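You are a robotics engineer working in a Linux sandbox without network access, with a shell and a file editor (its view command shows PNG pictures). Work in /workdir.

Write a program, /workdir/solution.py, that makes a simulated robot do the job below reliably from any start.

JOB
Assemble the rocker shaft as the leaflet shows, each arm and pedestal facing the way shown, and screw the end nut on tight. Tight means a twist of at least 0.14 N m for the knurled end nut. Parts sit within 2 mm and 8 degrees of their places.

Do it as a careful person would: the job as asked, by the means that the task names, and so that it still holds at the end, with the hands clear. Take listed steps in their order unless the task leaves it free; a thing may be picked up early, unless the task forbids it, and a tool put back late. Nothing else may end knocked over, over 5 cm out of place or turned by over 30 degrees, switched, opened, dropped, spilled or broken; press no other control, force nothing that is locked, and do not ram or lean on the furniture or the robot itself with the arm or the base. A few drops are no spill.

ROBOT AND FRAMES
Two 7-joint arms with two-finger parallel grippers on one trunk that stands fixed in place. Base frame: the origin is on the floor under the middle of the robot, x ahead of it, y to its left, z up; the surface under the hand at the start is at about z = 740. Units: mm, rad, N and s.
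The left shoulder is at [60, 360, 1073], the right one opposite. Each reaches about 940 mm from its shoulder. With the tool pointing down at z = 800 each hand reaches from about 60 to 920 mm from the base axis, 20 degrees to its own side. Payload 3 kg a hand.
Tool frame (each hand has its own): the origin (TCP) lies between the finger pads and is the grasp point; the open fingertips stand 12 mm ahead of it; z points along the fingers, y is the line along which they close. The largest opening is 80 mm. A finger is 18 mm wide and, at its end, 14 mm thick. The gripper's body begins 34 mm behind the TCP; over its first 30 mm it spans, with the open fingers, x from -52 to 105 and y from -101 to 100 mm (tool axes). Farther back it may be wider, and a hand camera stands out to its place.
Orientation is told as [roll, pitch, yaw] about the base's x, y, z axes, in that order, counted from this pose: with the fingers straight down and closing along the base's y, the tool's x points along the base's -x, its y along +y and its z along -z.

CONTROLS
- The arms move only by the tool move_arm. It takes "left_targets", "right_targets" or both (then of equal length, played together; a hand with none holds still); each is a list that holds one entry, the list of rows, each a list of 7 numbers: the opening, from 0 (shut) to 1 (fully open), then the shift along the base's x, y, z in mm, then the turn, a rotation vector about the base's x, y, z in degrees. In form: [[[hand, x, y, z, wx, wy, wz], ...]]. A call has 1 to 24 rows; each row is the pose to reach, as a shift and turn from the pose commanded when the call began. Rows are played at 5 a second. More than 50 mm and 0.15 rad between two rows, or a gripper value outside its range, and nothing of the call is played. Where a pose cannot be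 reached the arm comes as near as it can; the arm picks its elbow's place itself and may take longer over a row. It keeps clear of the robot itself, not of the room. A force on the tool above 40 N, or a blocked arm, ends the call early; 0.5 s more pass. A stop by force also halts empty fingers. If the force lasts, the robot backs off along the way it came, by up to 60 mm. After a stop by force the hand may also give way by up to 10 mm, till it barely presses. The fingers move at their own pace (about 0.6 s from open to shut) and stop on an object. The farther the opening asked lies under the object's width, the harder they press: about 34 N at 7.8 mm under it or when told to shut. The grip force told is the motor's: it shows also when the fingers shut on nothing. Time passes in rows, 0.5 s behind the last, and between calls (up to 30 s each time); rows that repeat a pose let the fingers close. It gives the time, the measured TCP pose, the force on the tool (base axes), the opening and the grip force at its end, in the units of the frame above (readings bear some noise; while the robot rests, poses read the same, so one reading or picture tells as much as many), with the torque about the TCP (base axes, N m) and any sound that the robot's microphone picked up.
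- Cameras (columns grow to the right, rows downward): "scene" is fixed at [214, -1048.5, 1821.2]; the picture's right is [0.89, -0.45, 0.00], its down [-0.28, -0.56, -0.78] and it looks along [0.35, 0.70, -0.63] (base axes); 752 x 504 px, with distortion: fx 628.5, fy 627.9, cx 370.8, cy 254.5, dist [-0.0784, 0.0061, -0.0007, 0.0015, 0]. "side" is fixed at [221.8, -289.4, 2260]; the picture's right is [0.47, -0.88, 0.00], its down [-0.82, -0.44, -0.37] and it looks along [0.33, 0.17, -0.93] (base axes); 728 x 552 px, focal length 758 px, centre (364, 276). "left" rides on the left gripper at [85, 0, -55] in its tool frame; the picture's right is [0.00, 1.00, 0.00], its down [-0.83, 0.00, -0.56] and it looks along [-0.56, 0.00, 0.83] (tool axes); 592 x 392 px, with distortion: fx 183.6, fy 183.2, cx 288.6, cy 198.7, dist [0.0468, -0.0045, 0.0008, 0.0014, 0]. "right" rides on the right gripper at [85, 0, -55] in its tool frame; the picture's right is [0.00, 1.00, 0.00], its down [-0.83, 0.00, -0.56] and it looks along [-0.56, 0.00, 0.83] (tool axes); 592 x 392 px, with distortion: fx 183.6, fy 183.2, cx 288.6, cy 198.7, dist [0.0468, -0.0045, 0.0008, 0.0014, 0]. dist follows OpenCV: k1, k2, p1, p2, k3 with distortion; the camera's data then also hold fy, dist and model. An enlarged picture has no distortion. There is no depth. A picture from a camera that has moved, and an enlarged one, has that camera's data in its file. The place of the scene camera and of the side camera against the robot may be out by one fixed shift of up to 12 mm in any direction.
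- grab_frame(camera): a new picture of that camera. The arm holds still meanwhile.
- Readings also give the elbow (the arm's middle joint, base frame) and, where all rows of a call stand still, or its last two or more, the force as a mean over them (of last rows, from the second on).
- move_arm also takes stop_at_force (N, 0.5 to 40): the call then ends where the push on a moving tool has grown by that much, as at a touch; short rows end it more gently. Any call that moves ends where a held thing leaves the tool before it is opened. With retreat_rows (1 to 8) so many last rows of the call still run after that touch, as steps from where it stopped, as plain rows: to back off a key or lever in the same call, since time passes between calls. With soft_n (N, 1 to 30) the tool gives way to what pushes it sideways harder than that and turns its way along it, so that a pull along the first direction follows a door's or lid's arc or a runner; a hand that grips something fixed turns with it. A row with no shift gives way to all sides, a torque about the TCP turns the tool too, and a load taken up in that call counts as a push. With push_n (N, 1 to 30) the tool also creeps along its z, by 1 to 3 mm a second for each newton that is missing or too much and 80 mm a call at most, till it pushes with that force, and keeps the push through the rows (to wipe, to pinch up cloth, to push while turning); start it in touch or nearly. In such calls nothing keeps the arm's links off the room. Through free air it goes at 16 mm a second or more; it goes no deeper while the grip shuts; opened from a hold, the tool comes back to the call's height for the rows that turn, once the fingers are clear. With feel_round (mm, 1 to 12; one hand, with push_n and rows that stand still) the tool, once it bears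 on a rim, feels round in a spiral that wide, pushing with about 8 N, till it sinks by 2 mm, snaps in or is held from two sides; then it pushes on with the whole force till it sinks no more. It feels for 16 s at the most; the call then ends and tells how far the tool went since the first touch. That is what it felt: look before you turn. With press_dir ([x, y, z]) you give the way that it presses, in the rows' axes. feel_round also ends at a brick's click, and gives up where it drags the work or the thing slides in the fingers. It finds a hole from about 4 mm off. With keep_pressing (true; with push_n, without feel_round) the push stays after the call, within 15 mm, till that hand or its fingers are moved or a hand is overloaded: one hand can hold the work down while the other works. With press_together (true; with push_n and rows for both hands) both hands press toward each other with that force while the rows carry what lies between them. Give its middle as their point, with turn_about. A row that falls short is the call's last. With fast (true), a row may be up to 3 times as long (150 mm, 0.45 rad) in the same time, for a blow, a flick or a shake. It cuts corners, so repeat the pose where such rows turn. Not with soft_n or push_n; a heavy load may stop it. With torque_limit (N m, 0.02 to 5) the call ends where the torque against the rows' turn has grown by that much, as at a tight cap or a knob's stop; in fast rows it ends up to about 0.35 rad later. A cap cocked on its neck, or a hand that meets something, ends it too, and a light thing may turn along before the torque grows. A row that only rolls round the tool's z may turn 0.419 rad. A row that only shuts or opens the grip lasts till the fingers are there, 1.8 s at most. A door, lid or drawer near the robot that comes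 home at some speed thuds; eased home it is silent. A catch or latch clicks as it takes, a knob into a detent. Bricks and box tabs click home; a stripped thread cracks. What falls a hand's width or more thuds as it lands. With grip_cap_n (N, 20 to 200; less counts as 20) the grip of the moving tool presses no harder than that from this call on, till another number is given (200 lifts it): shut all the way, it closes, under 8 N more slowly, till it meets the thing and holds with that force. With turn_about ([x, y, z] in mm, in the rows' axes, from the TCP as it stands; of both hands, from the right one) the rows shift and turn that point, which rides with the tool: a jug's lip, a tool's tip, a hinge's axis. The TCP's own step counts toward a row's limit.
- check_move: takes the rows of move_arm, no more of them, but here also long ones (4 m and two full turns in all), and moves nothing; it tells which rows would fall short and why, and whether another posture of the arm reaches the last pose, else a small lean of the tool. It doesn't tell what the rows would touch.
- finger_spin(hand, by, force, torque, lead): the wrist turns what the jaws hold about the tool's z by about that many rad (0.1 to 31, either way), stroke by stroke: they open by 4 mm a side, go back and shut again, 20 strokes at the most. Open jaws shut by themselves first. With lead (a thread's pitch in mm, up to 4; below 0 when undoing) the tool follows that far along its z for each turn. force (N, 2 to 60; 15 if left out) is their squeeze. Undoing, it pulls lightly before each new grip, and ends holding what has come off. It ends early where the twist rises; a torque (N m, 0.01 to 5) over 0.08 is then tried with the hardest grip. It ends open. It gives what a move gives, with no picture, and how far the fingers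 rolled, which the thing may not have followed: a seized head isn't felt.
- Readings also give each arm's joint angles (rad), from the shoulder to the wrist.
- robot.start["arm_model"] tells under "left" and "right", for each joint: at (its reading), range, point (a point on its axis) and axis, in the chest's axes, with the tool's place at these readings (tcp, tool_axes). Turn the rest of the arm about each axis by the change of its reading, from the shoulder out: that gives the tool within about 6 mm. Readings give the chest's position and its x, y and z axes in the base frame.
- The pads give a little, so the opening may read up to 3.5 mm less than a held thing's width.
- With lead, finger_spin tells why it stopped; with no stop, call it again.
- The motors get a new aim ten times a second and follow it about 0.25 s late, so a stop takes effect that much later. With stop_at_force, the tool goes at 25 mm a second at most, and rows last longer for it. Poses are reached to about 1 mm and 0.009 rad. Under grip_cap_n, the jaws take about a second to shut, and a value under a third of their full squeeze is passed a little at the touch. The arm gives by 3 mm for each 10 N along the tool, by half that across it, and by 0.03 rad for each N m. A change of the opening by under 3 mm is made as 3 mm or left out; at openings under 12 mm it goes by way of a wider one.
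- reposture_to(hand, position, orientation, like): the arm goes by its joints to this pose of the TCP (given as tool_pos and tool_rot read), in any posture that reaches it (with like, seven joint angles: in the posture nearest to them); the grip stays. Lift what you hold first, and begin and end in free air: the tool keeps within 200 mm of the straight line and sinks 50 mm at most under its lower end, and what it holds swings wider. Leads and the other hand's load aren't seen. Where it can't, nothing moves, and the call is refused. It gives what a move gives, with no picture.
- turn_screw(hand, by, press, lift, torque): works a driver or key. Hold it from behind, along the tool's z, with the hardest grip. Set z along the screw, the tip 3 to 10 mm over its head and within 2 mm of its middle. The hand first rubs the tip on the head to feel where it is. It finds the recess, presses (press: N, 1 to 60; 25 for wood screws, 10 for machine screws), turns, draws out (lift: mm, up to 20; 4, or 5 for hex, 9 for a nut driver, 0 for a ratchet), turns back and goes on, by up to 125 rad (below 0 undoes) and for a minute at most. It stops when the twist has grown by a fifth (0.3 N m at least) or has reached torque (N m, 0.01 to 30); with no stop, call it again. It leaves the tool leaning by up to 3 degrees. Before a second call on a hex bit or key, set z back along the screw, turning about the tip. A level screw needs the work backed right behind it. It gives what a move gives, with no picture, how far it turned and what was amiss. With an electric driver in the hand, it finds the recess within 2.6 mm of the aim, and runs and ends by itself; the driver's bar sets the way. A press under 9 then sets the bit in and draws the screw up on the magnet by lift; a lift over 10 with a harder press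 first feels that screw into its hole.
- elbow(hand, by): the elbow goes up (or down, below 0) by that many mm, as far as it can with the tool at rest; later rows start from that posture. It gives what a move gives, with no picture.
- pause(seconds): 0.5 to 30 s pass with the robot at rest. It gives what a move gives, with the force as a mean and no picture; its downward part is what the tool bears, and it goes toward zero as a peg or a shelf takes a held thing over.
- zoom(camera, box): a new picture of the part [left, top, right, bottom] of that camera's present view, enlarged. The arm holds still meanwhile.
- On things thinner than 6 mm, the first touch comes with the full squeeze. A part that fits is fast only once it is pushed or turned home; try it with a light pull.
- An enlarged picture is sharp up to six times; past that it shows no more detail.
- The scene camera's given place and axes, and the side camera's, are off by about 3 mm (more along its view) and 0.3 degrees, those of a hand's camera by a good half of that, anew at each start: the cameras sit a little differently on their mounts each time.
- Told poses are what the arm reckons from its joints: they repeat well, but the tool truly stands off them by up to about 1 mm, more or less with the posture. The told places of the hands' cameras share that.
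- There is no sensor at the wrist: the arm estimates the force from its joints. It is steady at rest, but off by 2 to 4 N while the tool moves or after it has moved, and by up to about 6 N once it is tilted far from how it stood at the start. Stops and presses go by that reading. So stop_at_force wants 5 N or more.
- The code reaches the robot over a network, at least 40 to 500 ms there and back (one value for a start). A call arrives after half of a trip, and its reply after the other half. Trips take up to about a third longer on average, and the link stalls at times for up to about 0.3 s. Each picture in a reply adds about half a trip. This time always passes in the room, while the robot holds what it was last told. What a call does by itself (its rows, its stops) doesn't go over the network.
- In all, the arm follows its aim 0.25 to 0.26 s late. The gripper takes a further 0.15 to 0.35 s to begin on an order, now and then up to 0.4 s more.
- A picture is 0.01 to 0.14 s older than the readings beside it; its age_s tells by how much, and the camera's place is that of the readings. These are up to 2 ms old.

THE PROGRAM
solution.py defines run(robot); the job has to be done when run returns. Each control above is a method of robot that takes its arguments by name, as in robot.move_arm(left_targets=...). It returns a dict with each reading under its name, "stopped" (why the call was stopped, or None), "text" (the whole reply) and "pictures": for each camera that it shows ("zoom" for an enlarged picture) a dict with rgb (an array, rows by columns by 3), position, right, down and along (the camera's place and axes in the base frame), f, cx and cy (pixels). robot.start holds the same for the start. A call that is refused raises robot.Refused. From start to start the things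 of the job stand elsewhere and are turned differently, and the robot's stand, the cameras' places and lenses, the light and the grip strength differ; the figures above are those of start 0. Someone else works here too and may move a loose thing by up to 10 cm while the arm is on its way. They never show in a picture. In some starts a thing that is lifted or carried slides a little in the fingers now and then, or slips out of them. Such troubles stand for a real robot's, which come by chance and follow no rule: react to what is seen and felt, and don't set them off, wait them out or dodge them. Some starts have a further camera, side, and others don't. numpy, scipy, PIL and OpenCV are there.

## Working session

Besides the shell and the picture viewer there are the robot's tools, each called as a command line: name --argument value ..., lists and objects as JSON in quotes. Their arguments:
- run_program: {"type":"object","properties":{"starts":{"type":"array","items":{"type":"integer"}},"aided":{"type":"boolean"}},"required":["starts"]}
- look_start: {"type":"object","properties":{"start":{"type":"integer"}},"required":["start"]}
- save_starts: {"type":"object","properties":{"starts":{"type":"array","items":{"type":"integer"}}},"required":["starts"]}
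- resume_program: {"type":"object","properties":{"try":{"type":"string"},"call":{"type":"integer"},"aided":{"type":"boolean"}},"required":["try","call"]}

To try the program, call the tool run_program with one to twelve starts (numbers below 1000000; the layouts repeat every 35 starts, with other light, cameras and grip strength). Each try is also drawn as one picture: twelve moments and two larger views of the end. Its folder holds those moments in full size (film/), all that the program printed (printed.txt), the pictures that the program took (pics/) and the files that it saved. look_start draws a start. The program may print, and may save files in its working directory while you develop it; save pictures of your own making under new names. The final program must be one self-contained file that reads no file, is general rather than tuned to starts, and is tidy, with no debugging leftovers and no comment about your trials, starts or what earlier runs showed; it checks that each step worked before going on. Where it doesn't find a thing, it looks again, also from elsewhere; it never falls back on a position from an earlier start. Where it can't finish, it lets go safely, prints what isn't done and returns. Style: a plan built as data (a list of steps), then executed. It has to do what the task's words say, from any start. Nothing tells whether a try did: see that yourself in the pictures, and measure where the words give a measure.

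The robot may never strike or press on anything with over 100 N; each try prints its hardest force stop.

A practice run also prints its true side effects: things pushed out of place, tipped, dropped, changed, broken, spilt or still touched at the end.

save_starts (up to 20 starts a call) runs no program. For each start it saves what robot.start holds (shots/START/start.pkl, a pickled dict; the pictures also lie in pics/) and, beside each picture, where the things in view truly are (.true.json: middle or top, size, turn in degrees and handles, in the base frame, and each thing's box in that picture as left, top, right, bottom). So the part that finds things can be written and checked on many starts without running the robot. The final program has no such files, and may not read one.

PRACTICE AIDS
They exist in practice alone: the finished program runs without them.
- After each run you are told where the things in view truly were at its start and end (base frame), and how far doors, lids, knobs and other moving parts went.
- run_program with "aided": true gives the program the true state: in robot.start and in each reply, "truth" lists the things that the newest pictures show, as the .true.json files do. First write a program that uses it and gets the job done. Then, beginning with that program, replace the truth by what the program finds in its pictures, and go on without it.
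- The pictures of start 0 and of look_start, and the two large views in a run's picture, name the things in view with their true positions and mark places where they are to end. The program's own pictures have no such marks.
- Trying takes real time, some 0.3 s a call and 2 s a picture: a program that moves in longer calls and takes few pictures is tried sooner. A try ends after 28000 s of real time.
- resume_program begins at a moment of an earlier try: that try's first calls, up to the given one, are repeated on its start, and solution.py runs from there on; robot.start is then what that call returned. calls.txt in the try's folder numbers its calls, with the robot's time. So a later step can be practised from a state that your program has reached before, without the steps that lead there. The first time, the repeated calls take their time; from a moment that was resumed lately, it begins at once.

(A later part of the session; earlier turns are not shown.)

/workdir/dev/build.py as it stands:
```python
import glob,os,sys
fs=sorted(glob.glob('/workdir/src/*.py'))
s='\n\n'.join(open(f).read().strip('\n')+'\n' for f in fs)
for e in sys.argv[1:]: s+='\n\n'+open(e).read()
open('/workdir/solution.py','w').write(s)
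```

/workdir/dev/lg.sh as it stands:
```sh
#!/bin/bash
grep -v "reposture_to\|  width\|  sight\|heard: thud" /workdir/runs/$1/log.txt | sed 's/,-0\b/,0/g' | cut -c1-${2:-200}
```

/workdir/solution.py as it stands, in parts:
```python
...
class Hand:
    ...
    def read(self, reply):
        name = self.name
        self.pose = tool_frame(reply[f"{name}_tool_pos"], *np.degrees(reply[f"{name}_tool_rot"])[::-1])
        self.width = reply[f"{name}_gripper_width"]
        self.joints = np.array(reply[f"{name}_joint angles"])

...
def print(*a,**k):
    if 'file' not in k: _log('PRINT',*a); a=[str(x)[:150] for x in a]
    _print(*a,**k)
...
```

run_program --starts '[195,196,197,198,199,200,201,202,203,204]' --aided true

```text
start 195: the program ran to its end; ended at 1055 s after 487 calls; force stops 0; side effects: none; picture: runs/036_start195/film.png
truly, at the start (base frame, mm): shaft washer middle [779.0, -263.0, 756.0], turned -91.0 degrees; red rocker arm middle [546.0, -129.0, 749.0], turned 97.0 degrees; shaft pedestal middle [798.0, -36.0, 751.0], turned 153.0 degrees; blue rocker arm middle [695.0, 158.0, 749.0], turned -147.0 degrees; shaft washer middle [772.0, -200.0, 756.0], turned -80.0 degrees; spacer spring middle [648.0, -212.0, 752.0], turned -26.0 degrees; shaft washer middle [720.0, -270.0, 756.0], turned -83.0 degrees; blue rocker arm middle [617.0, 67.0, 749.0], turned 126.0 degrees; shaft pedestal middle [722.0, 51.0, 751.0], turned 16.0 degrees; red rocker arm middle [490.0, 3.0, 749.0], turned -72.0 degrees; shaft washer middle [712.0, -207.0, 756.0], turned -89.0 degrees; knurled end nut middle [733.0, -379.0, 749.0], turned 68.0 degrees; leaflet middle [917.0, 256.0, 873.0], turned -93.0 degrees
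truly, at the end (base frame, mm): shaft washer middle [670.0, -80.0, 836.0], turned -88.0 degrees; red rocker arm middle [668.0, -74.0, 914.0], turned -94.0 degrees; shaft pedestal middle [678.0, -80.0, 806.0], turned -89.0 degrees; blue rocker arm middle [669.0, -74.0, 826.0], turned -94.0 degrees; shaft washer middle [670.0, -80.0, 863.0], turned -75.0 degrees; spacer spring middle [670.0, -79.0, 850.0], turned -23.0 degrees; shaft washer middle [670.0, -80.0, 775.0], turned -82.0 degrees; blue rocker arm middle [669.0, -74.0, 874.0], turned -91.0 degrees; shaft pedestal middle [678.0, -80.0, 894.0], turned -92.0 degrees; red rocker arm middle [668.0, -74.0, 786.0], turned -88.0 degrees; shaft washer middle [670.0, -80.0, 924.0], turned -25.0 degrees; knurled end nut middle [670.0, -80.0, 936.0], turned 70.0 degrees
thread washer - the washer slipped from the fingers
Done: the rocker shaft is assembled and its nut is tight.
real 818 s

start 196: the program ran to its end; ended at 792 s after 437 calls; force stops 0; side effects: none; picture: runs/036_start196/film.png
truly, at the start (base frame, mm): shaft washer middle [726.0, -313.0, 756.0], turned -97.0 degrees; red rocker arm middle [609.0, 314.0, 749.0], turned -67.0 degrees; shaft pedestal middle [528.0, 73.0, 751.0], turned -88.0 degrees; blue rocker arm middle [420.0, 144.0, 749.0], turned 114.0 degrees; shaft washer middle [724.0, -249.0, 756.0], turned -86.0 degrees; spacer spring middle [731.0, 48.0, 752.0], turned 95.0 degrees; shaft washer middle [666.0, -314.0, 756.0], turned -89.0 degrees; blue rocker arm middle [498.0, -33.0, 749.0], turned -138.0 degrees; shaft pedestal middle [831.0, -113.0, 751.0], turned -6.0 degrees; red rocker arm middle [694.0, 294.0, 749.0], turned 81.0 degrees; shaft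 washer middle [664.0, -250.0, 756.0], turned -95.0 degrees; knurled end nut middle [515.0, -219.0, 749.0], turned -37.0 degrees
truly, at the end (base frame, mm): shaft washer middle [670.0, -80.0, 775.0], turned -105.0 degrees; red rocker arm middle [668.0, -74.0, 914.0], turned -91.0 degrees; shaft pedestal middle [678.0, -79.0, 806.0], turned -89.0 degrees; blue rocker arm middle [668.0, -74.0, 874.0], turned -90.0 degrees; shaft washer middle [670.0, -80.0, 836.0], turned -85.0 degrees; spacer spring middle [670.0, -80.0, 850.0], turned 58.0 degrees; shaft washer middle [670.0, -80.0, 924.0], turned -88.0 degrees; blue rocker arm middle [668.0, -74.0, 826.0], turned -89.0 degrees; shaft pedestal middle [678.0, -80.0, 894.0], turned -91.0 degrees; red rocker arm middle [668.0, -74.0, 786.0], turned -89.0 degrees; shaft washer middle [670.0, -80.0, 863.0], turned -95.0 degrees; knurled end nut middle [670.0, -80.0, 936.0], turned -32.0 degrees
make_room - the jaws did not shut on the pedestal
Done: the rocker shaft is assembled and its nut is tight.
real 628 s

start 197: the program ran to its end; ended at 885 s after 425 calls; force stops 0; side effects: none; picture: runs/036_start197/film.png
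truly, at the start (base frame, mm): shaft washer middle [829.0, -136.0, 756.0], turned -72.0 degrees; red rocker arm middle [501.0, 312.0, 749.0], turned 102.0 degrees; shaft pedestal middle [797.0, 246.0, 751.0], turned -160.0 degrees; blue rocker arm middle [586.0, 350.0, 749.0], turned 121.0 degrees; shaft washer middle [801.0, -78.0, 756.0], turned -61.0 degrees; spacer spring middle [711.0, -262.0, 752.0], turned -179.0 degrees; shaft washer middle [775.0, -162.0, 756.0], turned -64.0 degrees; blue rocker arm middle [459.0, 131.0, 749.0], turned -152.0 degrees; shaft pedestal middle [667.0, -61.0, 751.0], turned 78.0 degrees; red rocker arm middle [694.0, 287.0, 749.0], turned 39.0 degrees; shaft washer middle [747.0, -105.0, 756.0], turned -70.0 degrees; knurled end nut middle [562.0, -91.0, 749.0], turned -29.0 degrees
truly, at the end (base frame, mm): shaft washer middle [720.0, 70.0, 924.0], turned -13.0 degrees; red rocker arm middle [718.0, 76.0, 914.0], turned -91.0 degrees; shaft pedestal middle [728.0, 69.0, 806.0], turned -93.0 degrees; blue rocker arm middle [718.0, 76.0, 874.0], turned -90.0 degrees; shaft washer middle [720.0, 70.0, 863.0], turned -32.0 degrees; spacer spring middle [721.0, 70.0, 850.0], turned -165.0 degrees; shaft washer middle [721.0, 70.0, 836.0], turned -57.0 degrees; blue rocker arm middle [718.0, 76.0, 826.0], turned -92.0 degrees; shaft pedestal middle [728.0, 70.0, 894.0], turned -92.0 degrees; red rocker arm middle [718.0, 76.0, 786.0], turned -89.0 degrees; shaft washer middle [720.0, 70.0, 775.0], turned -98.0 degrees; knurled end nut middle [720.0, 70.0, 936.0], turned -27.0 degrees
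Done: the rocker shaft is assembled and its nut is tight.
real 673 s

start 198: the program ran to its end; ended at 763 s after 397 calls; force stops 0; side effects: none; picture: runs/036_start198/film.png
truly, at the start (base frame, mm): shaft washer middle [753.0, -124.0, 756.0], turned -95.0 degrees; red rocker arm middle [545.0, 243.0, 749.0], turned -86.0 degrees; shaft pedestal middle [849.0, 147.0, 751.0], turned -40.0 degrees; blue rocker arm middle [752.0, 465.0, 749.0], turned 67.0 degrees; shaft washer middle [749.0, -60.0, 756.0], turned -84.0 degrees; spacer spring middle [636.0, 286.0, 752.0], turned 31.0 degrees; shaft washer middle [693.0, -127.0, 756.0], turned -87.0 degrees; blue rocker arm middle [555.0, 154.0, 749.0], turned -10.0 degrees; shaft pedestal middle [480.0, 337.0, 751.0], turned -26.0 degrees; red rocker arm middle [701.0, 377.0, 749.0], turned -157.0 degrees; shaft washer middle [689.0, -63.0, 756.0], turned -93.0 degrees; knurled end nut middle [618.0, 2.0, 749.0], turned -178.0 degrees; washer rack middle [721.0, -94.0, 749.0], turned -87.0 degrees
truly, at the end (base frame, mm): shaft washer middle [720.0, 120.0, 924.0], turned 22.0 degrees; red rocker arm middle [718.0, 126.0, 914.0], turned -90.0 degrees; shaft pedestal middle [728.0, 121.0, 806.0], turned -88.0 degrees; blue rocker arm middle [718.0, 126.0, 826.0], turned -91.0 degrees; shaft washer middle [720.0, 120.0, 836.0], turned -83.0 degrees; spacer spring middle [719.0, 120.0, 850.0], turned 32.0 degrees; shaft washer middle [720.0, 120.0, 863.0], turned -86.0 degrees; blue rocker arm middle [718.0, 126.0, 874.0], turned -91.0 degrees; shaft pedestal middle [728.0, 120.0, 894.0], turned -90.0 degrees; red rocker arm middle [718.0, 126.0, 786.0], turned -88.0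 degrees; shaft washer middle [720.0, 120.0, 775.0], turned -153.0 degrees; knurled end nut middle [720.0, 120.0, 936.0], turned -175.0 degrees
Done: the rocker shaft is assembled and its nut is tight.
real 622 s

start 199: the program ran to its end; ended at 945 s after 477 calls; force stops 0; side effects: none; picture: runs/036_start199/film.png
truly, at the start (base frame, mm): shaft washer middle [815.0, -156.0, 756.0], turned -118.0 degrees; red rocker arm middle [648.0, 267.0, 749.0], turned -46.0 degrees; shaft pedestal middle [883.0, 38.0, 751.0], turned 19.0 degrees; blue rocker arm middle [535.0, 367.0, 749.0], turned -100.0 degrees; shaft washer middle [836.0, -96.0, 756.0], turned -107.0 degrees; spacer spring middle [534.0, 162.0, 752.0], turned -84.0 degrees; shaft washer middle [758.0, -136.0, 756.0], turned -110.0 degrees; blue rocker arm middle [767.0, 239.0, 749.0], turned -78.0 degrees; shaft pedestal middle [721.0, 355.0, 751.0], turned -69.0 degrees; red rocker arm middle [600.0, -4.0, 749.0], turned -117.0 degrees; shaft washer middle [780.0, -76.0, 756.0], turned -116.0 degrees; knurled end nut middle [606.0, -102.0, 749.0], turned 121.0 degrees
truly, at the end (base frame, mm): shaft washer middle [720.0, 70.0, 863.0], turned -118.0 degrees; red rocker arm middle [718.0, 76.0, 914.0], turned -89.0 degrees; shaft pedestal middle [728.0, 70.0, 894.0], turned -90.0 degrees; blue rocker arm middle [718.0, 76.0, 874.0], turned -91.0 degrees; shaft washer middle [720.0, 70.0, 924.0], turned -47.0 degrees; spacer spring middle [720.0, 70.0, 850.0], turned -77.0 degrees; shaft washer middle [720.0, 70.0, 775.0], turned 79.0 degrees; blue rocker arm middle [718.0, 76.0, 826.0], turned -90.0 degrees; shaft pedestal middle [728.0, 70.0, 806.0], turned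 -90.0 degrees; red rocker arm middle [718.0, 76.0, 786.0], turned -90.0 degrees; shaft washer middle [720.0, 70.0, 836.0], turned -115.0 degrees; knurled end nut middle [720.0, 70.0, 936.0], turned 121.0 degrees
Done: the rocker shaft is assembled and its nut is tight.
real 739 s

start 200: the program ran to its end; ended at 874 s after 454 calls; force stops 0; side effects: none; picture: runs/036_start200/film.png
truly, at the start (base frame, mm): shaft washer middle [808.0, -225.0, 756.0], turned -108.0 degrees; red rocker arm middle [529.0, 297.0, 749.0], turned 64.0 degrees; shaft pedestal middle [574.0, 82.0, 751.0], turned -38.0 degrees; blue rocker arm middle [734.0, 155.0, 749.0], turned -163.0 degrees; shaft washer middle [819.0, -162.0, 756.0], turned -97.0 degrees; spacer spring middle [668.0, -147.0, 752.0], turned 163.0 degrees; shaft washer middle [748.0, -215.0, 756.0], turned -100.0 degrees; blue rocker arm middle [765.0, 241.0, 749.0], turned 102.0 degrees; shaft pedestal middle [890.0, -44.0, 751.0], turned 163.0 degrees; red rocker arm middle [618.0, 271.0, 749.0], turned 177.0 degrees; shaft washer middle [760.0, -152.0, 756.0], turned -106.0 degrees; knurled end nut middle [584.0, -19.0, 749.0], turned 66.0 degrees
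truly, at the end (base frame, mm): shaft washer middle [720.0, -30.0, 836.0], turned -107.0 degrees; red rocker arm middle [718.0, -24.0, 914.0], turned -91.0 degrees; shaft pedestal middle [728.0, -30.0, 894.0], turned -92.0 degrees; blue rocker arm middle [718.0, -24.0, 826.0], turned -88.0 degrees; shaft washer middle [720.0, -30.0, 924.0], turned -98.0 degrees; spacer spring middle [720.0, -30.0, 850.0], turned 163.0 degrees; shaft washer middle [720.0, -30.0, 775.0], turned 144.0 degrees; blue rocker arm middle [718.0, -24.0, 874.0], turned -88.0 degrees; shaft pedestal middle [728.0, -30.0, 806.0], turned -92.0 degrees; red rocker arm middle [718.0, -24.0, 786.0], turned -92.0 degrees; shaft washer middle [720.0, -30.0, 863.0], turned -75.0 degrees; knurled end nut middle [720.0, -30.0, 936.0], turned 66.0 degrees
thread blue arm - the blue arm slipped from the fingers
Done: the rocker shaft is assembled and its nut is tight.
real 665 s

start 201: the program ran to its end; ended at 854 s after 445 calls; force stops 0; side effects: none; picture: runs/036_start201/film.png
truly, at the start (base frame, mm): shaft washer middle [760.0, -293.0, 756.0], turned -108.0 degrees; red rocker arm middle [593.0, 43.0, 749.0], turned 75.0 degrees; shaft pedestal middle [734.0, 235.0, 751.0], turned -64.0 degrees; blue rocker arm middle [600.0, 263.0, 749.0], turned 93.0 degrees; shaft washer middle [771.0, -230.0, 756.0], turned -97.0 degrees; spacer spring middle [613.0, -285.0, 752.0], turned 142.0 degrees; shaft washer middle [701.0, -283.0, 756.0], turned -100.0 degrees; blue rocker arm middle [534.0, -153.0, 749.0], turned 175.0 degrees; shaft pedestal middle [517.0, -41.0, 751.0], turned -73.0 degrees; red rocker arm middle [431.0, -10.0, 749.0], turned -168.0 degrees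; shaft washer middle [712.0, -219.0, 756.0], turned -106.0 degrees; knurled end nut middle [785.0, -24.0, 749.0], turned 113.0 degrees; leaflet middle [884.0, 248.0, 873.0], turned -91.0 degrees
truly, at the end (base frame, mm): shaft washer middle [670.0, -80.0, 775.0], turned -101.0 degrees; red rocker arm middle [668.0, -73.0, 914.0], turned -90.0 degrees; shaft pedestal middle [678.0, -80.0, 806.0], turned -92.0 degrees; blue rocker arm middle [668.0, -74.0, 826.0], turned -92.0 degrees; shaft washer middle [670.0, -80.0, 836.0], turned -98.0 degrees; spacer spring middle [670.0, -80.0, 850.0], turned 138.0 degrees; shaft washer middle [670.0, -80.0, 863.0], turned -105.0 degrees; blue rocker arm middle [669.0, -74.0, 874.0], turned -91.0 degrees; shaft pedestal middle [678.0, -80.0, 894.0], turned -90.0 degrees; red rocker arm middle [668.0, -74.0, 786.0], turned -89.0 degrees; shaft washer middle [670.0, -80.0, 924.0], turned -46.0 degrees; knurled end nut middle [670.0, -80.0, 936.0], turned 113.0 degrees
thread blue arm - the blue arm slipped from the fingers
Done: the rocker shaft is assembled and its nut is tight.
real 669 s

start 202: the program ran to its end; ended at 746 s after 420 calls; force stops 0; side effects: none; picture: runs/036_start202/film.png
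truly, at the start (base frame, mm): shaft washer middle [780.0, -228.0, 756.0], turned -95.0 degrees; red rocker arm middle [842.0, -83.0, 749.0], turned 164.0 degrees; shaft pedestal middle [758.0, 198.0, 751.0], turned -176.0 degrees; blue rocker arm middle [493.0, 2.0, 749.0], turned 173.0 degrees; shaft washer middle [776.0, -165.0, 756.0], turned -84.0 degrees; spacer spring middle [533.0, -177.0, 752.0], turned -130.0 degrees; shaft washer middle [720.0, -232.0, 756.0], turned -87.0 degrees; blue rocker arm middle [772.0, 141.0, 749.0], turned 4.0 degrees; shaft pedestal middle [825.0, 320.0, 751.0], turned 73.0 degrees; red rocker arm middle [600.0, -175.0, 749.0], turned -115.0 degrees; shaft washer middle [716.0, -168.0, 756.0], turned -93.0 degrees; knurled end nut middle [619.0, -77.0, 749.0], turned 4.0 degrees; washer rack middle [748.0, -198.0, 749.0], turned -87.0 degrees
truly, at the end (base frame, mm): shaft washer middle [720.0, -30.0, 775.0], turned -99.0 degrees; red rocker arm middle [718.0, -24.0, 914.0], turned -90.0 degrees; shaft pedestal middle [728.0, -30.0, 806.0], turned -93.0 degrees; blue rocker arm middle [718.0, -23.0, 874.0], turned -91.0 degrees; shaft washer middle [720.0, -29.0, 863.0], turned -83.0 degrees; spacer spring middle [720.0, -30.0, 850.0], turned -124.0 degrees; shaft washer middle [720.0, -30.0, 836.0], turned -86.0 degrees; blue rocker arm middle [718.0, -24.0, 826.0], turned -91.0 degrees; shaft pedestal middle [728.0, -30.0, 894.0], turned -90.0 degrees; red rocker arm middle [718.0, -24.0, 786.0], turned -90.0 degrees; shaft washer middle [720.0, -30.0, 924.0], turned -62.0 degrees; knurled end nut middle [720.0, -30.0, 936.0], turned 5.0 degrees
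Done: the rocker shaft is assembled and its nut is tight.
real 609 s

start 203: the program ran to its end; ended at 838 s after 424 calls; force stops 0; side effects: none; picture: runs/036_start203/film.png
truly, at the start (base frame, mm): shaft washer middle [703.0, -294.0, 756.0], turned -117.0 degrees; red rocker arm middle [632.0, 81.0, 749.0], turned -154.0 degrees; shaft pedestal middle [460.0, -48.0, 751.0], turned -131.0 degrees; blue rocker arm middle [466.0, 179.0, 749.0], turned 38.0 degrees; shaft washer middle [724.0, -234.0, 756.0], turned -106.0 degrees; spacer spring middle [509.0, -137.0, 752.0], turned 91.0 degrees; shaft washer middle [647.0, -274.0, 756.0], turned -109.0 degrees; blue rocker arm middle [620.0, 295.0, 749.0], turned 170.0 degrees; shaft pedestal middle [544.0, -76.0, 751.0], turned -104.0 degrees; red rocker arm middle [736.0, 229.0, 749.0], turned -126.0 degrees; shaft washer middle [668.0, -214.0, 756.0], turned -115.0 degrees; knurled end nut middle [441.0, -245.0, 749.0], turned 126.0 degrees
truly, at the end (base frame, mm): shaft washer middle [670.0, -79.0, 836.0], turned -119.0 degrees; red rocker arm middle [668.0, -73.0, 786.0], turned -94.0 degrees; shaft pedestal middle [678.0, -80.0, 806.0], turned -91.0 degrees; blue rocker arm middle [668.0, -74.0, 874.0], turned -90.0 degrees; shaft washer middle [670.0, -80.0, 775.0], turned -140.0 degrees; spacer spring middle [670.0, -79.0, 850.0], turned 56.0 degrees; shaft washer middle [670.0, -79.0, 924.0], turned -109.0 degrees; blue rocker arm middle [668.0, -73.0, 826.0], turned -92.0 degrees; shaft pedestal middle [678.0, -80.0, 894.0], turned -89.0 degrees; red rocker arm middle [668.0, -74.0, 914.0], turned -90.0 degrees; shaft washer middle [670.0, -80.0, 863.0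], turned -146.0 degrees; knurled end nut middle [670.0, -80.0, 936.0], turned 129.0 degrees
thread pedestal - the pedestal slipped from the fingers
Done: the rocker shaft is assembled and its nut is tight.
real 618 s

start 204: the program ran to its end; ended at 811 s after 407 calls; force stops 0; side effects: none; picture: runs/036_start204/film.png
truly, at the start (base frame, mm): shaft washer middle [788.0, -80.0, 756.0], turned -109.0 degrees; red rocker arm middle [587.0, 356.0, 749.0], turned 71.0 degrees; shaft pedestal middle [566.0, 88.0, 751.0], turned 8.0 degrees; blue rocker arm middle [428.0, 254.0, 749.0], turned 47.0 degrees; shaft washer middle [800.0, -18.0, 756.0], turned -98.0 degrees; spacer spring middle [600.0, -98.0, 752.0], turned -36.0 degrees; shaft washer middle [729.0, -69.0, 756.0], turned -101.0 degrees; blue rocker arm middle [527.0, -61.0, 749.0], turned 94.0 degrees; shaft pedestal middle [636.0, 251.0, 751.0], turned -5.0 degrees; red rocker arm middle [819.0, 137.0, 749.0], turned -179.0 degrees; shaft washer middle [742.0, -6.0, 756.0], turned -107.0 degrees; knurled end nut middle [610.0, -153.0, 749.0], turned 135.0 degrees; washer rack middle [765.0, -43.0, 749.0], turned -101.0 degrees
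truly, at the end (base frame, mm): shaft washer middle [670.0, 121.0, 863.0], turned -99.0 degrees; red rocker arm middle [668.0, 126.0, 914.0], turned -90.0 degrees; shaft pedestal middle [678.0, 121.0, 894.0], turned -89.0 degrees; blue rocker arm middle [668.0, 127.0, 874.0], turned -91.0 degrees; shaft washer middle [670.0, 120.0, 924.0], turned -38.0 degrees; spacer spring middle [670.0, 121.0, 850.0], turned -36.0 degrees; shaft washer middle [670.0, 121.0, 836.0], turned -102.0 degrees; blue rocker arm middle [668.0, 127.0, 826.0], turned -89.0 degrees; shaft pedestal middle [678.0, 121.0, 806.0], turned -89.0 degrees; red rocker arm middle [668.0, 127.0, 786.0], turned -89.0 degrees; shaft washer middle [670.0, 120.0, 775.0], turned -99.0 degrees; knurled end nut middle [670.0, 120.0, 936.0], turned 134.0 degrees
Done: the rocker shaft is assembled and its nut is tight.
real 607 s
```

```bash
cd /workdir; for r in 036_start195 036_start200 036_start204; do grep -A3 "finger_spin\|nut at" runs/$r/log.txt | grep "finger_spin\|nut at" | cut -c1-420; done; bash dev/lg.sh 036_start196 200 | grep -B6 -A8 "did not shut"
```

```text
 767 c469    finger_spin ['fingers rolled: 17.104', 'strokes: 6']
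 828 c470    finger_spin ['fingers rolled: 15.708', 'strokes: 6']
 897 c471    finger_spin ['fingers rolled: 15.708', 'strokes: 6']
 979 c472    finger_spin ['fingers rolled: 12.374', 'strokes: 8']
1035 c473    stop: finger_spin the twist at the wrist rose to the torque asked for ('r', [670.2, -79.2, 941.6], [0.0, 0.8, -1.3])
1035 c473    finger_spin ['fingers rolled: 11.065', 'strokes: 6', 'stopped: the twist at the wrist rose to the torque asked for']
1036 c474   nut at (670.4,-78.8,923.2|77,-1,-0) True 39.4
 760 c439    finger_spin ['fingers rolled: 17.104', 'strokes: 6']
 821 c440    finger_spin ['fingers rolled: 15.708', 'strokes: 6']
 856 c441    stop: finger_spin the twist at the wrist rose to the torque asked for ('r', [719.9, -30.1, 946.0], [0.5, 3.5, -2.0])
 856 c441    finger_spin ['fingers rolled: 4.992', 'strokes: 4', 'stopped: the twist at the wrist rose to the torque asked for']
 858 c442   nut at (720.5,-29.3,927.8|48,-2,1) True 39.0
 693 c392    finger_spin ['fingers rolled: 16.93', 'strokes: 6']
 756 c393    finger_spin ['fingers rolled: 15.708', 'strokes: 6']
 792 c394    stop: finger_spin the twist at the wrist rose to the torque asked for ('r', [669.8, 120.1, 945.1], [-0.3, 0.1, -0.7])
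 792 c394    finger_spin ['fingers rolled: 4.974', 'strokes: 4', 'stopped: the twist at the wrist rose to the torque asked for']
 794 c395   nut at (670.1,120.8,927.1|49,-1,1) True 39.3
   2 c28   saw v001_top red arm(693.4,299.8,740.0|172,0,0)err(0.6,0.8,0|1) red arm(612.9,308.2,740.0|23,0,0)err(-0.6,0.8,0|-0) blue arm(494.7,-39.5,740.0|-48,0,0)err(-0.0,0.6,0|-0) blue arm(416.1,148.
   2 c28   saw v002_top red arm(608.7,307.3,740.0|23,0,0) red arm(689.5,299.0,740.0|171,0,0) blue arm(412.9,149.3,740.0|-156,0,0) blue arm(491.5,-38.7,740.0|-48,0,0) washer(722.8,-312.3,755.0|-0,0,0) 
  36 c42 stand (670.2,-80.7,740.0|0,0,0) cards ['(805.2,250.8,740.0|0,29,0)', '(845.6,-342.9,740.0|0,21,0)'] 12
  41 c48   saw v005_top pedestal(829.6,-120.7,740.0|84,0,0)err(-0.6,0.3,0|0)
  41 c48 TAKE pedestal right (830.2,-114.6,762.6|-6,0,14) open 60.0 cost 10.3 to (540.6,186.0,762.6|-6,0,0)
  54 c54 PRINT make_room - the jaws did not shut on the pedestal
  54 c54 RECOVER ['(399.5,519.9,1100.0|0,0,0)', '(830.4,-114.8,762.8|-6,0,14)']
  65 c56 stand (670.2,-80.7,740.0|0,0,0) cards ['(805.2,250.8,740.0|0,29,0)', '(845.6,-342.9,740.0|0,21,0)'] 12
  78 c64   saw v006_top
  78 c64 look_over [ 830. -121.  740.]
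  84 c72   saw v007_top washer(722.9,-248.4,755.0|0,0,0)err(-1.1,0.6,0|-0) washer(662.7,-250.1,755.0|0,0,0)err(-1.3,0.1,0|0) pedestal(812.4,-197.5,740.0|96,0,0)err(-1.5,0.4,0|-0) spring(728.8,49.4,739
  90 c78   saw v008_top pedestal(814.3,-197.8,740.0|96,0,0)err(0.4,0.2,0|-0)
  90 c78 TAKE pedestal right (812.5,-191.9,763.8|6,-9,14) open 60.0 cost 9.3 to (538.2,185.9,763.8|6,-9,0)
 112 c87    stop: move_arm stopped in row 8 (right hand): the force on the tool changed by as much as was asked; the  ('r', [539.0, 186.2, 769.2], [0.7, 1.0, 0.0])
```

run_program --starts '[205,206,207,208,209,221,222]' --aided true

```text
start 205: the program ran to its end; ended at 1001 s after 483 calls; force stops 0; side effects: none; picture: runs/037_start205/film.png
truly, at the start (base frame, mm): shaft washer middle [810.0, -277.0, 756.0], turned -114.0 degrees; red rocker arm middle [816.0, 104.0, 749.0], turned -86.0 degrees; shaft pedestal middle [584.0, 197.0, 751.0], turned -165.0 degrees; blue rocker arm middle [639.0, 104.0, 749.0], turned 54.0 degrees; shaft washer middle [828.0, -215.0, 756.0], turned -103.0 degrees; spacer spring middle [543.0, -102.0, 752.0], turned -7.0 degrees; shaft washer middle [752.0, -260.0, 756.0], turned -106.0 degrees; blue rocker arm middle [611.0, -96.0, 749.0], turned 60.0 degrees; shaft pedestal middle [828.0, 4.0, 751.0], turned 178.0 degrees; red rocker arm middle [669.0, 227.0, 749.0], turned 60.0 degrees; shaft washer middle [770.0, -199.0, 756.0], turned -112.0 degrees; knurled end nut middle [835.0, -109.0, 749.0], turned -170.0 degrees
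truly, at the end (base frame, mm): shaft washer middle [720.0, -30.0, 775.0], turned -116.0 degrees; red rocker arm middle [719.0, -24.0, 786.0], turned -95.0 degrees; shaft pedestal middle [728.0, -30.0, 894.0], turned -90.0 degrees; blue rocker arm middle [718.0, -24.0, 826.0], turned -90.0 degrees; shaft washer middle [720.0, -30.0, 924.0], turned -104.0 degrees; spacer spring middle [721.0, -30.0, 850.0], turned -12.0 degrees; shaft washer middle [720.0, -30.0, 836.0], turned -106.0 degrees; blue rocker arm middle [718.0, -24.0, 874.0], turned -90.0 degrees; shaft pedestal middle [728.0, -30.0, 806.0], turned -90.0 degrees; red rocker arm middle [718.0, -24.0, 914.0], turned -90.0 degrees; shaft washer middle [720.0, -30.0, 863.0], turned -110.0 degrees; knurled end nut middle [720.0, -30.0, 936.0], turned -19.0 degrees
thread red arm - the jaws did not shut on the red arm
Done: the rocker shaft is assembled and its nut is tight.
real 679 s

start 206: the program ran to its end; ended at 1042 s after 470 calls; force stops 0; side effects: none; picture: runs/037_start206/film.png
truly, at the start (base frame, mm): shaft washer middle [732.0, -172.0, 756.0], turned -115.0 degrees; red rocker arm middle [624.0, 263.0, 749.0], turned 74.0 degrees; shaft pedestal middle [819.0, 70.0, 751.0], turned 71.0 degrees; blue rocker arm middle [597.0, 428.0, 749.0], turned -94.0 degrees; shaft washer middle [751.0, -111.0, 756.0], turned -104.0 degrees; spacer spring middle [553.0, -143.0, 752.0], turned -10.0 degrees; shaft washer middle [674.0, -155.0, 756.0], turned -107.0 degrees; blue rocker arm middle [685.0, 303.0, 749.0], turned -88.0 degrees; shaft pedestal middle [730.0, 217.0, 751.0], turned 67.0 degrees; red rocker arm middle [555.0, 6.0, 749.0], turned -113.0 degrees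; shaft washer middle [693.0, -93.0, 756.0], turned -113.0 degrees; knurled end nut middle [512.0, 133.0, 749.0], turned -73.0 degrees
truly, at the end (base frame, mm): shaft washer middle [671.0, 70.0, 836.0], turned -128.0 degrees; red rocker arm middle [668.0, 76.0, 914.0], turned -90.0 degrees; shaft pedestal middle [678.0, 71.0, 894.0], turned -86.0 degrees; blue rocker arm middle [669.0, 76.0, 826.0], turned -92.0 degrees; shaft washer middle [670.0, 70.0, 863.0], turned -108.0 degrees; spacer spring middle [670.0, 71.0, 850.0], turned -20.0 degrees; shaft washer middle [670.0, 70.0, 924.0], turned -108.0 degrees; blue rocker arm middle [668.0, 77.0, 874.0], turned -91.0 degrees; shaft pedestal middle [678.0, 70.0, 806.0], turned -87.0 degrees; red rocker arm middle [669.0, 77.0, 786.0], turned -94.0 degrees; shaft washer middle [670.0, 70.0, 775.0], turned 41.0 degrees; knurled end nut middle [670.0, 70.0, 936.0], turned -73.0 degrees
Done: the rocker shaft is assembled and its nut is tight.
real 731 s

start 207: the program ran to its end; ended at 1173 s after 494 calls; force stops 0; side effects: none; picture: runs/037_start207/film.png
truly, at the start (base frame, mm): shaft washer middle [799.0, -70.0, 756.0], turned -95.0 degrees; red rocker arm middle [523.0, 398.0, 749.0], turned 78.0 degrees; shaft pedestal middle [774.0, 210.0, 751.0], turned 25.0 degrees; blue rocker arm middle [555.0, 195.0, 749.0], turned 95.0 degrees; shaft washer middle [796.0, -6.0, 756.0], turned -84.0 degrees; spacer spring middle [563.0, 98.0, 752.0], turned -156.0 degrees; shaft washer middle [739.0, -73.0, 756.0], turned -87.0 degrees; blue rocker arm middle [645.0, 285.0, 749.0], turned -140.0 degrees; shaft pedestal middle [733.0, 387.0, 751.0], turned 161.0 degrees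; red rocker arm middle [855.0, 77.0, 749.0], turned -1.0 degrees; shaft washer middle [736.0, -9.0, 756.0], turned -93.0 degrees; knurled end nut middle [567.0, -114.0, 749.0], turned -8.0 degrees
truly, at the end (base frame, mm): shaft washer middle [670.0, 120.0, 863.0], turned -100.0 degrees; red rocker arm middle [668.0, 126.0, 914.0], turned -95.0 degrees; shaft pedestal middle [678.0, 120.0, 894.0], turned -93.0 degrees; blue rocker arm middle [668.0, 126.0, 874.0], turned -91.0 degrees; shaft washer middle [670.0, 120.0, 924.0], turned -28.0 degrees; spacer spring middle [671.0, 120.0, 850.0], turned -145.0 degrees; shaft washer middle [670.0, 120.0, 836.0], turned -77.0 degrees; blue rocker arm middle [668.0, 126.0, 826.0], turned -90.0 degrees; shaft pedestal middle [678.0, 120.0, 806.0], turned -92.0 degrees; red rocker arm middle [668.0, 126.0, 786.0], turned -87.0 degrees; shaft washer middle [670.0, 120.0, 775.0], turned -92.0 degrees; knurled end nut middle [670.0, 120.0, 936.0], turned -9.0 degrees
make_room - the pedestal slipped from the fingers
solution.py:1932: UserWarning: Gimbal lock detected. Setting third angle to zero since it is not possible to uniquely determine all angles.
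  if after: after(r,s,*a,**k)
Done: the rocker shaft is assembled and its nut is tight.
real 771 s

start 208: the program ran to its end; ended at 762 s after 405 calls; force stops 0; side effects: none; picture: runs/037_start208/film.png
truly, at the start (base frame, mm): shaft washer middle [794.0, -98.0, 756.0], turned -84.0 degrees; red rocker arm middle [451.0, 260.0, 749.0], turned -124.0 degrees; shaft pedestal middle [729.0, 386.0, 751.0], turned 85.0 degrees; blue rocker arm middle [636.0, 467.0, 749.0], turned -51.0 degrees; shaft washer middle [779.0, -36.0, 756.0], turned -73.0 degrees; spacer spring middle [706.0, 199.0, 752.0], turned 22.0 degrees; shaft washer middle [736.0, -112.0, 756.0], turned -76.0 degrees; blue rocker arm middle [800.0, 65.0, 749.0], turned 174.0 degrees; shaft pedestal middle [613.0, -60.0, 751.0], turned -147.0 degrees; red rocker arm middle [529.0, 135.0, 749.0], turned 62.0 degrees; shaft washer middle [720.0, -50.0, 756.0], turned -82.0 degrees; knurled end nut middle [564.0, -212.0, 749.0], turned 42.0 degrees
truly, at the end (base frame, mm): shaft washer middle [671.0, 70.0, 863.0], turned -78.0 degrees; red rocker arm middle [668.0, 76.0, 914.0], turned -89.0 degrees; shaft pedestal middle [678.0, 70.0, 894.0], turned -89.0 degrees; blue rocker arm middle [668.0, 76.0, 826.0], turned -93.0 degrees; shaft washer middle [670.0, 70.0, 924.0], turned -75.0 degrees; spacer spring middle [670.0, 70.0, 850.0], turned -16.0 degrees; shaft washer middle [670.0, 70.0, 836.0], turned -76.0 degrees; blue rocker arm middle [668.0, 76.0, 874.0], turned -90.0 degrees; shaft pedestal middle [678.0, 69.0, 806.0], turned -92.0 degrees; red rocker arm middle [668.0, 76.0, 786.0], turned -91.0 degrees; shaft washer middle [670.0, 70.0,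 775.0], turned 126.0 degrees; knurled end nut middle [670.0, 70.0, 936.0], turned 48.0 degrees
Done: the rocker shaft is assembled and its nut is tight.
real 529 s

start 209: the program ran to its end; ended at 915 s after 430 calls; force stops 0; side effects: none; picture: runs/037_start209/film.png
truly, at the start (base frame, mm): shaft washer middle [806.0, -188.0, 756.0], turned -109.0 degrees; red rocker arm middle [600.0, 97.0, 749.0], turned -179.0 degrees; shaft pedestal middle [510.0, 309.0, 751.0], turned -72.0 degrees; blue rocker arm middle [485.0, 153.0, 749.0], turned 137.0 degrees; shaft washer middle [818.0, -125.0, 756.0], turned -98.0 degrees; spacer spring middle [577.0, -96.0, 752.0], turned -48.0 degrees; shaft washer middle [747.0, -176.0, 756.0], turned -101.0 degrees; blue rocker arm middle [655.0, 194.0, 749.0], turned 5.0 degrees; shaft pedestal middle [576.0, -15.0, 751.0], turned -179.0 degrees; red rocker arm middle [764.0, 205.0, 749.0], turned -54.0 degrees; shaft washer middle [760.0, -113.0, 756.0], turned -107.0 degrees; knurled end nut middle [651.0, -192.0, 749.0], turned -56.0 degrees
truly, at the end (base frame, mm): shaft washer middle [720.0, 20.0, 775.0], turned -152.0 degrees; red rocker arm middle [718.0, 26.0, 786.0], turned -90.0 degrees; shaft pedestal middle [728.0, 20.0, 894.0], turned -92.0 degrees; blue rocker arm middle [718.0, 26.0, 874.0], turned -91.0 degrees; shaft washer middle [720.0, 20.0, 924.0], turned -41.0 degrees; spacer spring middle [720.0, 21.0, 850.0], turned -45.0 degrees; shaft washer middle [720.0, 20.0, 836.0], turned -96.0 degrees; blue rocker arm middle [719.0, 26.0, 826.0], turned -93.0 degrees; shaft pedestal middle [728.0, 20.0, 806.0], turned -89.0 degrees; red rocker arm middle [718.0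, 26.0, 914.0], turned -91.0 degrees; shaft washer middle [721.0, 20.0, 863.0], turned -82.0 degrees; knurled end nut middle [720.0, 20.0, 936.0], turned -56.0 degrees
thread pedestal - the pedestal slipped from the fingers
Done: the rocker shaft is assembled and its nut is tight.
real 620 s

start 221: the program ran to its end; ended at 861 s after 421 calls; force stops 0; side effects: none; picture: runs/037_start221/film.png
truly, at the start (base frame, mm): shaft washer middle [777.0, -127.0, 756.0], turned -88.0 degrees; red rocker arm middle [599.0, 395.0, 749.0], turned 179.0 degrees; shaft pedestal middle [441.0, 245.0, 751.0], turned -32.0 degrees; blue rocker arm middle [730.0, 371.0, 749.0], turned 134.0 degrees; shaft washer middle [766.0, -64.0, 756.0], turned -77.0 degrees; spacer spring middle [835.0, 1.0, 752.0], turned -137.0 degrees; shaft washer middle [718.0, -138.0, 756.0], turned -80.0 degrees; blue rocker arm middle [682.0, 256.0, 749.0], turned -100.0 degrees; shaft pedestal middle [598.0, -62.0, 751.0], turned -5.0 degrees; red rocker arm middle [566.0, 220.0, 749.0], turned 95.0 degrees; shaft washer middle [707.0, -75.0, 756.0], turned -86.0 degrees; knurled end nut middle [535.0, -19.0, 749.0], turned -11.0 degrees
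truly, at the end (base frame, mm): shaft washer middle [670.0, 70.0, 863.0], turned -85.0 degrees; red rocker arm middle [668.0, 76.0, 786.0], turned -89.0 degrees; shaft pedestal middle [678.0, 70.0, 894.0], turned -90.0 degrees; blue rocker arm middle [668.0, 76.0, 874.0], turned -90.0 degrees; shaft washer middle [670.0, 70.0, 924.0], turned -78.0 degrees; spacer spring middle [670.0, 70.0, 850.0], turned 92.0 degrees; shaft washer middle [670.0, 70.0, 775.0], turned -81.0 degrees; blue rocker arm middle [668.0, 76.0, 826.0], turned -91.0 degrees; shaft pedestal middle [678.0, 71.0, 806.0], turned -87.0 degrees; red rocker arm middle [668.0, 76.0, 914.0], turned -90.0 degrees; shaft washer middle [670.0, 70.0, 836.0], turned -85.0 degrees; knurled end nut middle [670.0, 70.0, 936.0], turned -11.0 degrees
Done: the rocker shaft is assembled and its nut is tight.
real 608 s

start 222: the program ran to its end; ended at 771 s after 413 calls; force stops 0; side effects: none; picture: runs/037_start222/film.png
truly, at the start (base frame, mm): shaft washer middle [703.0, -130.0, 756.0], turned -103.0 degrees; red rocker arm middle [587.0, 482.0, 749.0], turned -62.0 degrees; shaft pedestal middle [776.0, 112.0, 751.0], turned 113.0 degrees; blue rocker arm middle [704.0, 285.0, 749.0], turned -77.0 degrees; shaft washer middle [709.0, -66.0, 756.0], turned -92.0 degrees; spacer spring middle [578.0, -17.0, 752.0], turned 49.0 degrees; shaft washer middle [644.0, -124.0, 756.0], turned -95.0 degrees; blue rocker arm middle [564.0, 284.0, 749.0], turned 122.0 degrees; shaft pedestal middle [516.0, 71.0, 751.0], turned 92.0 degrees; red rocker arm middle [761.0, 387.0, 749.0], turned -113.0 degrees; shaft washer middle [649.0, -61.0, 756.0], turned -101.0 degrees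; knurled end nut middle [567.0, -121.0, 749.0], turned 154.0 degrees
truly, at the end (base frame, mm): shaft washer middle [670.0, 120.0, 924.0], turned -103.0 degrees; red rocker arm middle [668.0, 126.0, 786.0], turned -90.0 degrees; shaft pedestal middle [678.0, 120.0, 894.0], turned -90.0 degrees; blue rocker arm middle [668.0, 126.0, 826.0], turned -89.0 degrees; shaft washer middle [670.0, 120.0, 775.0], turned -130.0 degrees; spacer spring middle [670.0, 120.0, 850.0], turned 50.0 degrees; shaft washer middle [670.0, 120.0, 863.0], turned -103.0 degrees; blue rocker arm middle [668.0, 126.0, 874.0], turned -91.0 degrees; shaft pedestal middle [678.0, 120.0, 806.0], turned -92.0 degrees; red rocker arm middle [668.0, 126.0, 914.0], turned -90.0 degrees; shaft washer middle [670.0, 120.0, 836.0], turned -100.0 degrees; knurled end nut middle [670.0, 120.0, 936.0], turned 154.0 degrees
Done: the rocker shaft is assembled and its nut is tight.
real 532 s
```

```bash
cd /workdir && python3 dev/build.py && wc solution.py && python3 -W error -c "
import ast,runpy
s=open('solution.py').read(); t=ast.parse(s)
defs={n.name for n in ast.walk(t) if isinstance(n,(ast.FunctionDef,ast.ClassDef))}|{x.id for n in t.body if isinstance(n,ast.Assign) for g in n.targets for x in ast.walk(g) if isinstance(x,ast.Name)}
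used={n.id for n in ast.walk(t) if isinstance(n,ast.Name) and isinstance(n.ctx,ast.Load)}|{n.attr for n in ast.walk(t) if isinstance(n,ast.Attribute)}
print('unused',defs-used); runpy.run_path('solution.py')"
grep -n -i "truth\|open(\|pickle\|trial\|debug\|earlier\|todo\|imwrite\|_log\|print(" solution.py; awk 'length>118' solution.py; cat src/d_kin.py | head -60
python3 -c "
import random; r=random.SystemRandom(); print([r.randrange(1000,1000000) for _ in range(10)])"
```

```text
 1893 11503 91546 solution.py
unused set()
1879:            print(action.__name__, *arguments, "-", error)
1891:            print("Not done:", ", ".join(" ".join([action.__name__, *names]) for action, *names in PLAN[number:]))
1893:    print("Done: the rocker shaft is assembled and its nut is tight.")

# ---------------------------------------------------------------------------------- kinematics

UPPER_ARM, FOREARM = 326.6, 392.8       # from the shoulder to the elbow, and on to the wrist
ELBOW_SETS = np.radians([14.63, 12.13])  # how far these two links' own axes point above the elbow
WRIST_LINK, HAND_LINK = 88.0, 207.0     # from the wrist to the tool's axis, and along it to the TCP


class Kinematics:
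    """One arm with its elbow at the highest, for many tool poses at once."""

    def __init__(self, model, chest):
        self.shoulder = np.add(model["point"][0], chest)
        self.sense = np.sign(model["axis"][0][2])     # the two arms are mirror images
        self.low, self.high = np.array(model["range"]).T + [[0.08], [-0.08]]
        self.low[3], self.low[5] = 0.6, 0.25

    def solve(self, poses):
        """The joint angles, whether they reach the poses, and the balls that fill the forearm."""
        along = poses[:, :3, 2]
        flange = poses[:, :3, 3] - HAND_LINK * along
        forearm, link = flange - self.shoulder, 0
        for _ in range(10):
            wanted = unit(forearm - dot(forearm, along)[:, None] * along)
            link = unit(link + 1.5 * wanted)
            wrist = flange - WRIST_LINK * link
            reach = wrist - self.shoulder
            span = np.clip(norm(reach), 100, UPPER_ARM + FOREARM)
            slope, outward = np.arccos(reach[:, 2] / norm(reach)), unit(reach * (1, 1, 0))
            drop = slope + ELBOW_SETS[1] + corner(FOREARM, span, UPPER_ARM)
            forearm = np.sin(drop)[:, None] * outward + np.cos(drop)[:, None] * UP
        rise, side = slope - ELBOW_SETS[0] - corner(UPPER_ARM, span, FOREARM), np.cross(link, along)
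        joints = np.transpose([
            self.sense * np.arctan2(reach[:, 1], reach[:, 0]), rise, 0 * rise, drop - rise,
            self.sense * twist(np.cross(UP, outward), side, forearm), np.arccos(dot(forearm, along)),
            self.sense * twist(-link, poses[:, :3, 0], along)])
        joints[:, 6] -= 2 * np.pi * (joints[:, 6] > np.pi + (self.low[6] + self.high[6]) / 2)
        reached = (norm(link - wanted) < 0.02) & np.all((self.low < joints) & (joints < self.high), 1)
        centres = wrist[:, None] + FOREARM_BALLS[:, :3] @ np.stack([-forearm, self.sense * side, link], 1)
        return joints, reached, np.dstack([centres, np.tile(FOREARM_BALLS[:, 3], (len(poses), 1))])

    def strain(self, joints):
        """A cost for being near the end of the reach or of a joint's range."""
        return 8 * np.maximum(0.35 - np.minimum(joints - self.low, self.high - joints), 0).sum(1)

    def angles(self, poses):
        """The tool's yaw, pitch and roll, with the yaw counted the way that the wrist is wound."""
        joints = self.solve(poses)[0]
        wound = self.sense * np.degrees(joints[:, 0] - joints[:, 6])
        angles = Rotation.from_matrix(poses[:, :3, :3] * (-1, 1, -1)).as_euler("ZYX", degrees=True)
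        angles[:, 0] = wound + wrapped(angles[:, 0] - wound)
        return angles

    def line(self, start, end, step):
        """Poses in short steps from one pose to another, turning the way that the wrist allows."""
        ends = np.array([start, end])
        angles = self.angles(ends)
        if norm(difference(start, end)[3:]) < 0.3:
            angles[1, 0] = angles[0, 0] + wrapped(angles[1, 0] - angles[0, 0])
        count = int(max(norm((end - start)[:3, 3]) / step, np.abs(angles[1] - angles[0]).sum() / 6)) + 1
[431246, 686757, 886426, 928861, 436220, 11129, 852254, 737218, 96951, 938587]
Exception ignored in: <_io.FileIO name='solution.py' mode='rb' closefd=True>
Traceback (most recent call last):
  File "<string>", line 3, in <module>
ResourceWarning: unclosed file <_io.TextIOWrapper name='solution.py' mode='r' encoding='UTF-8'>
```

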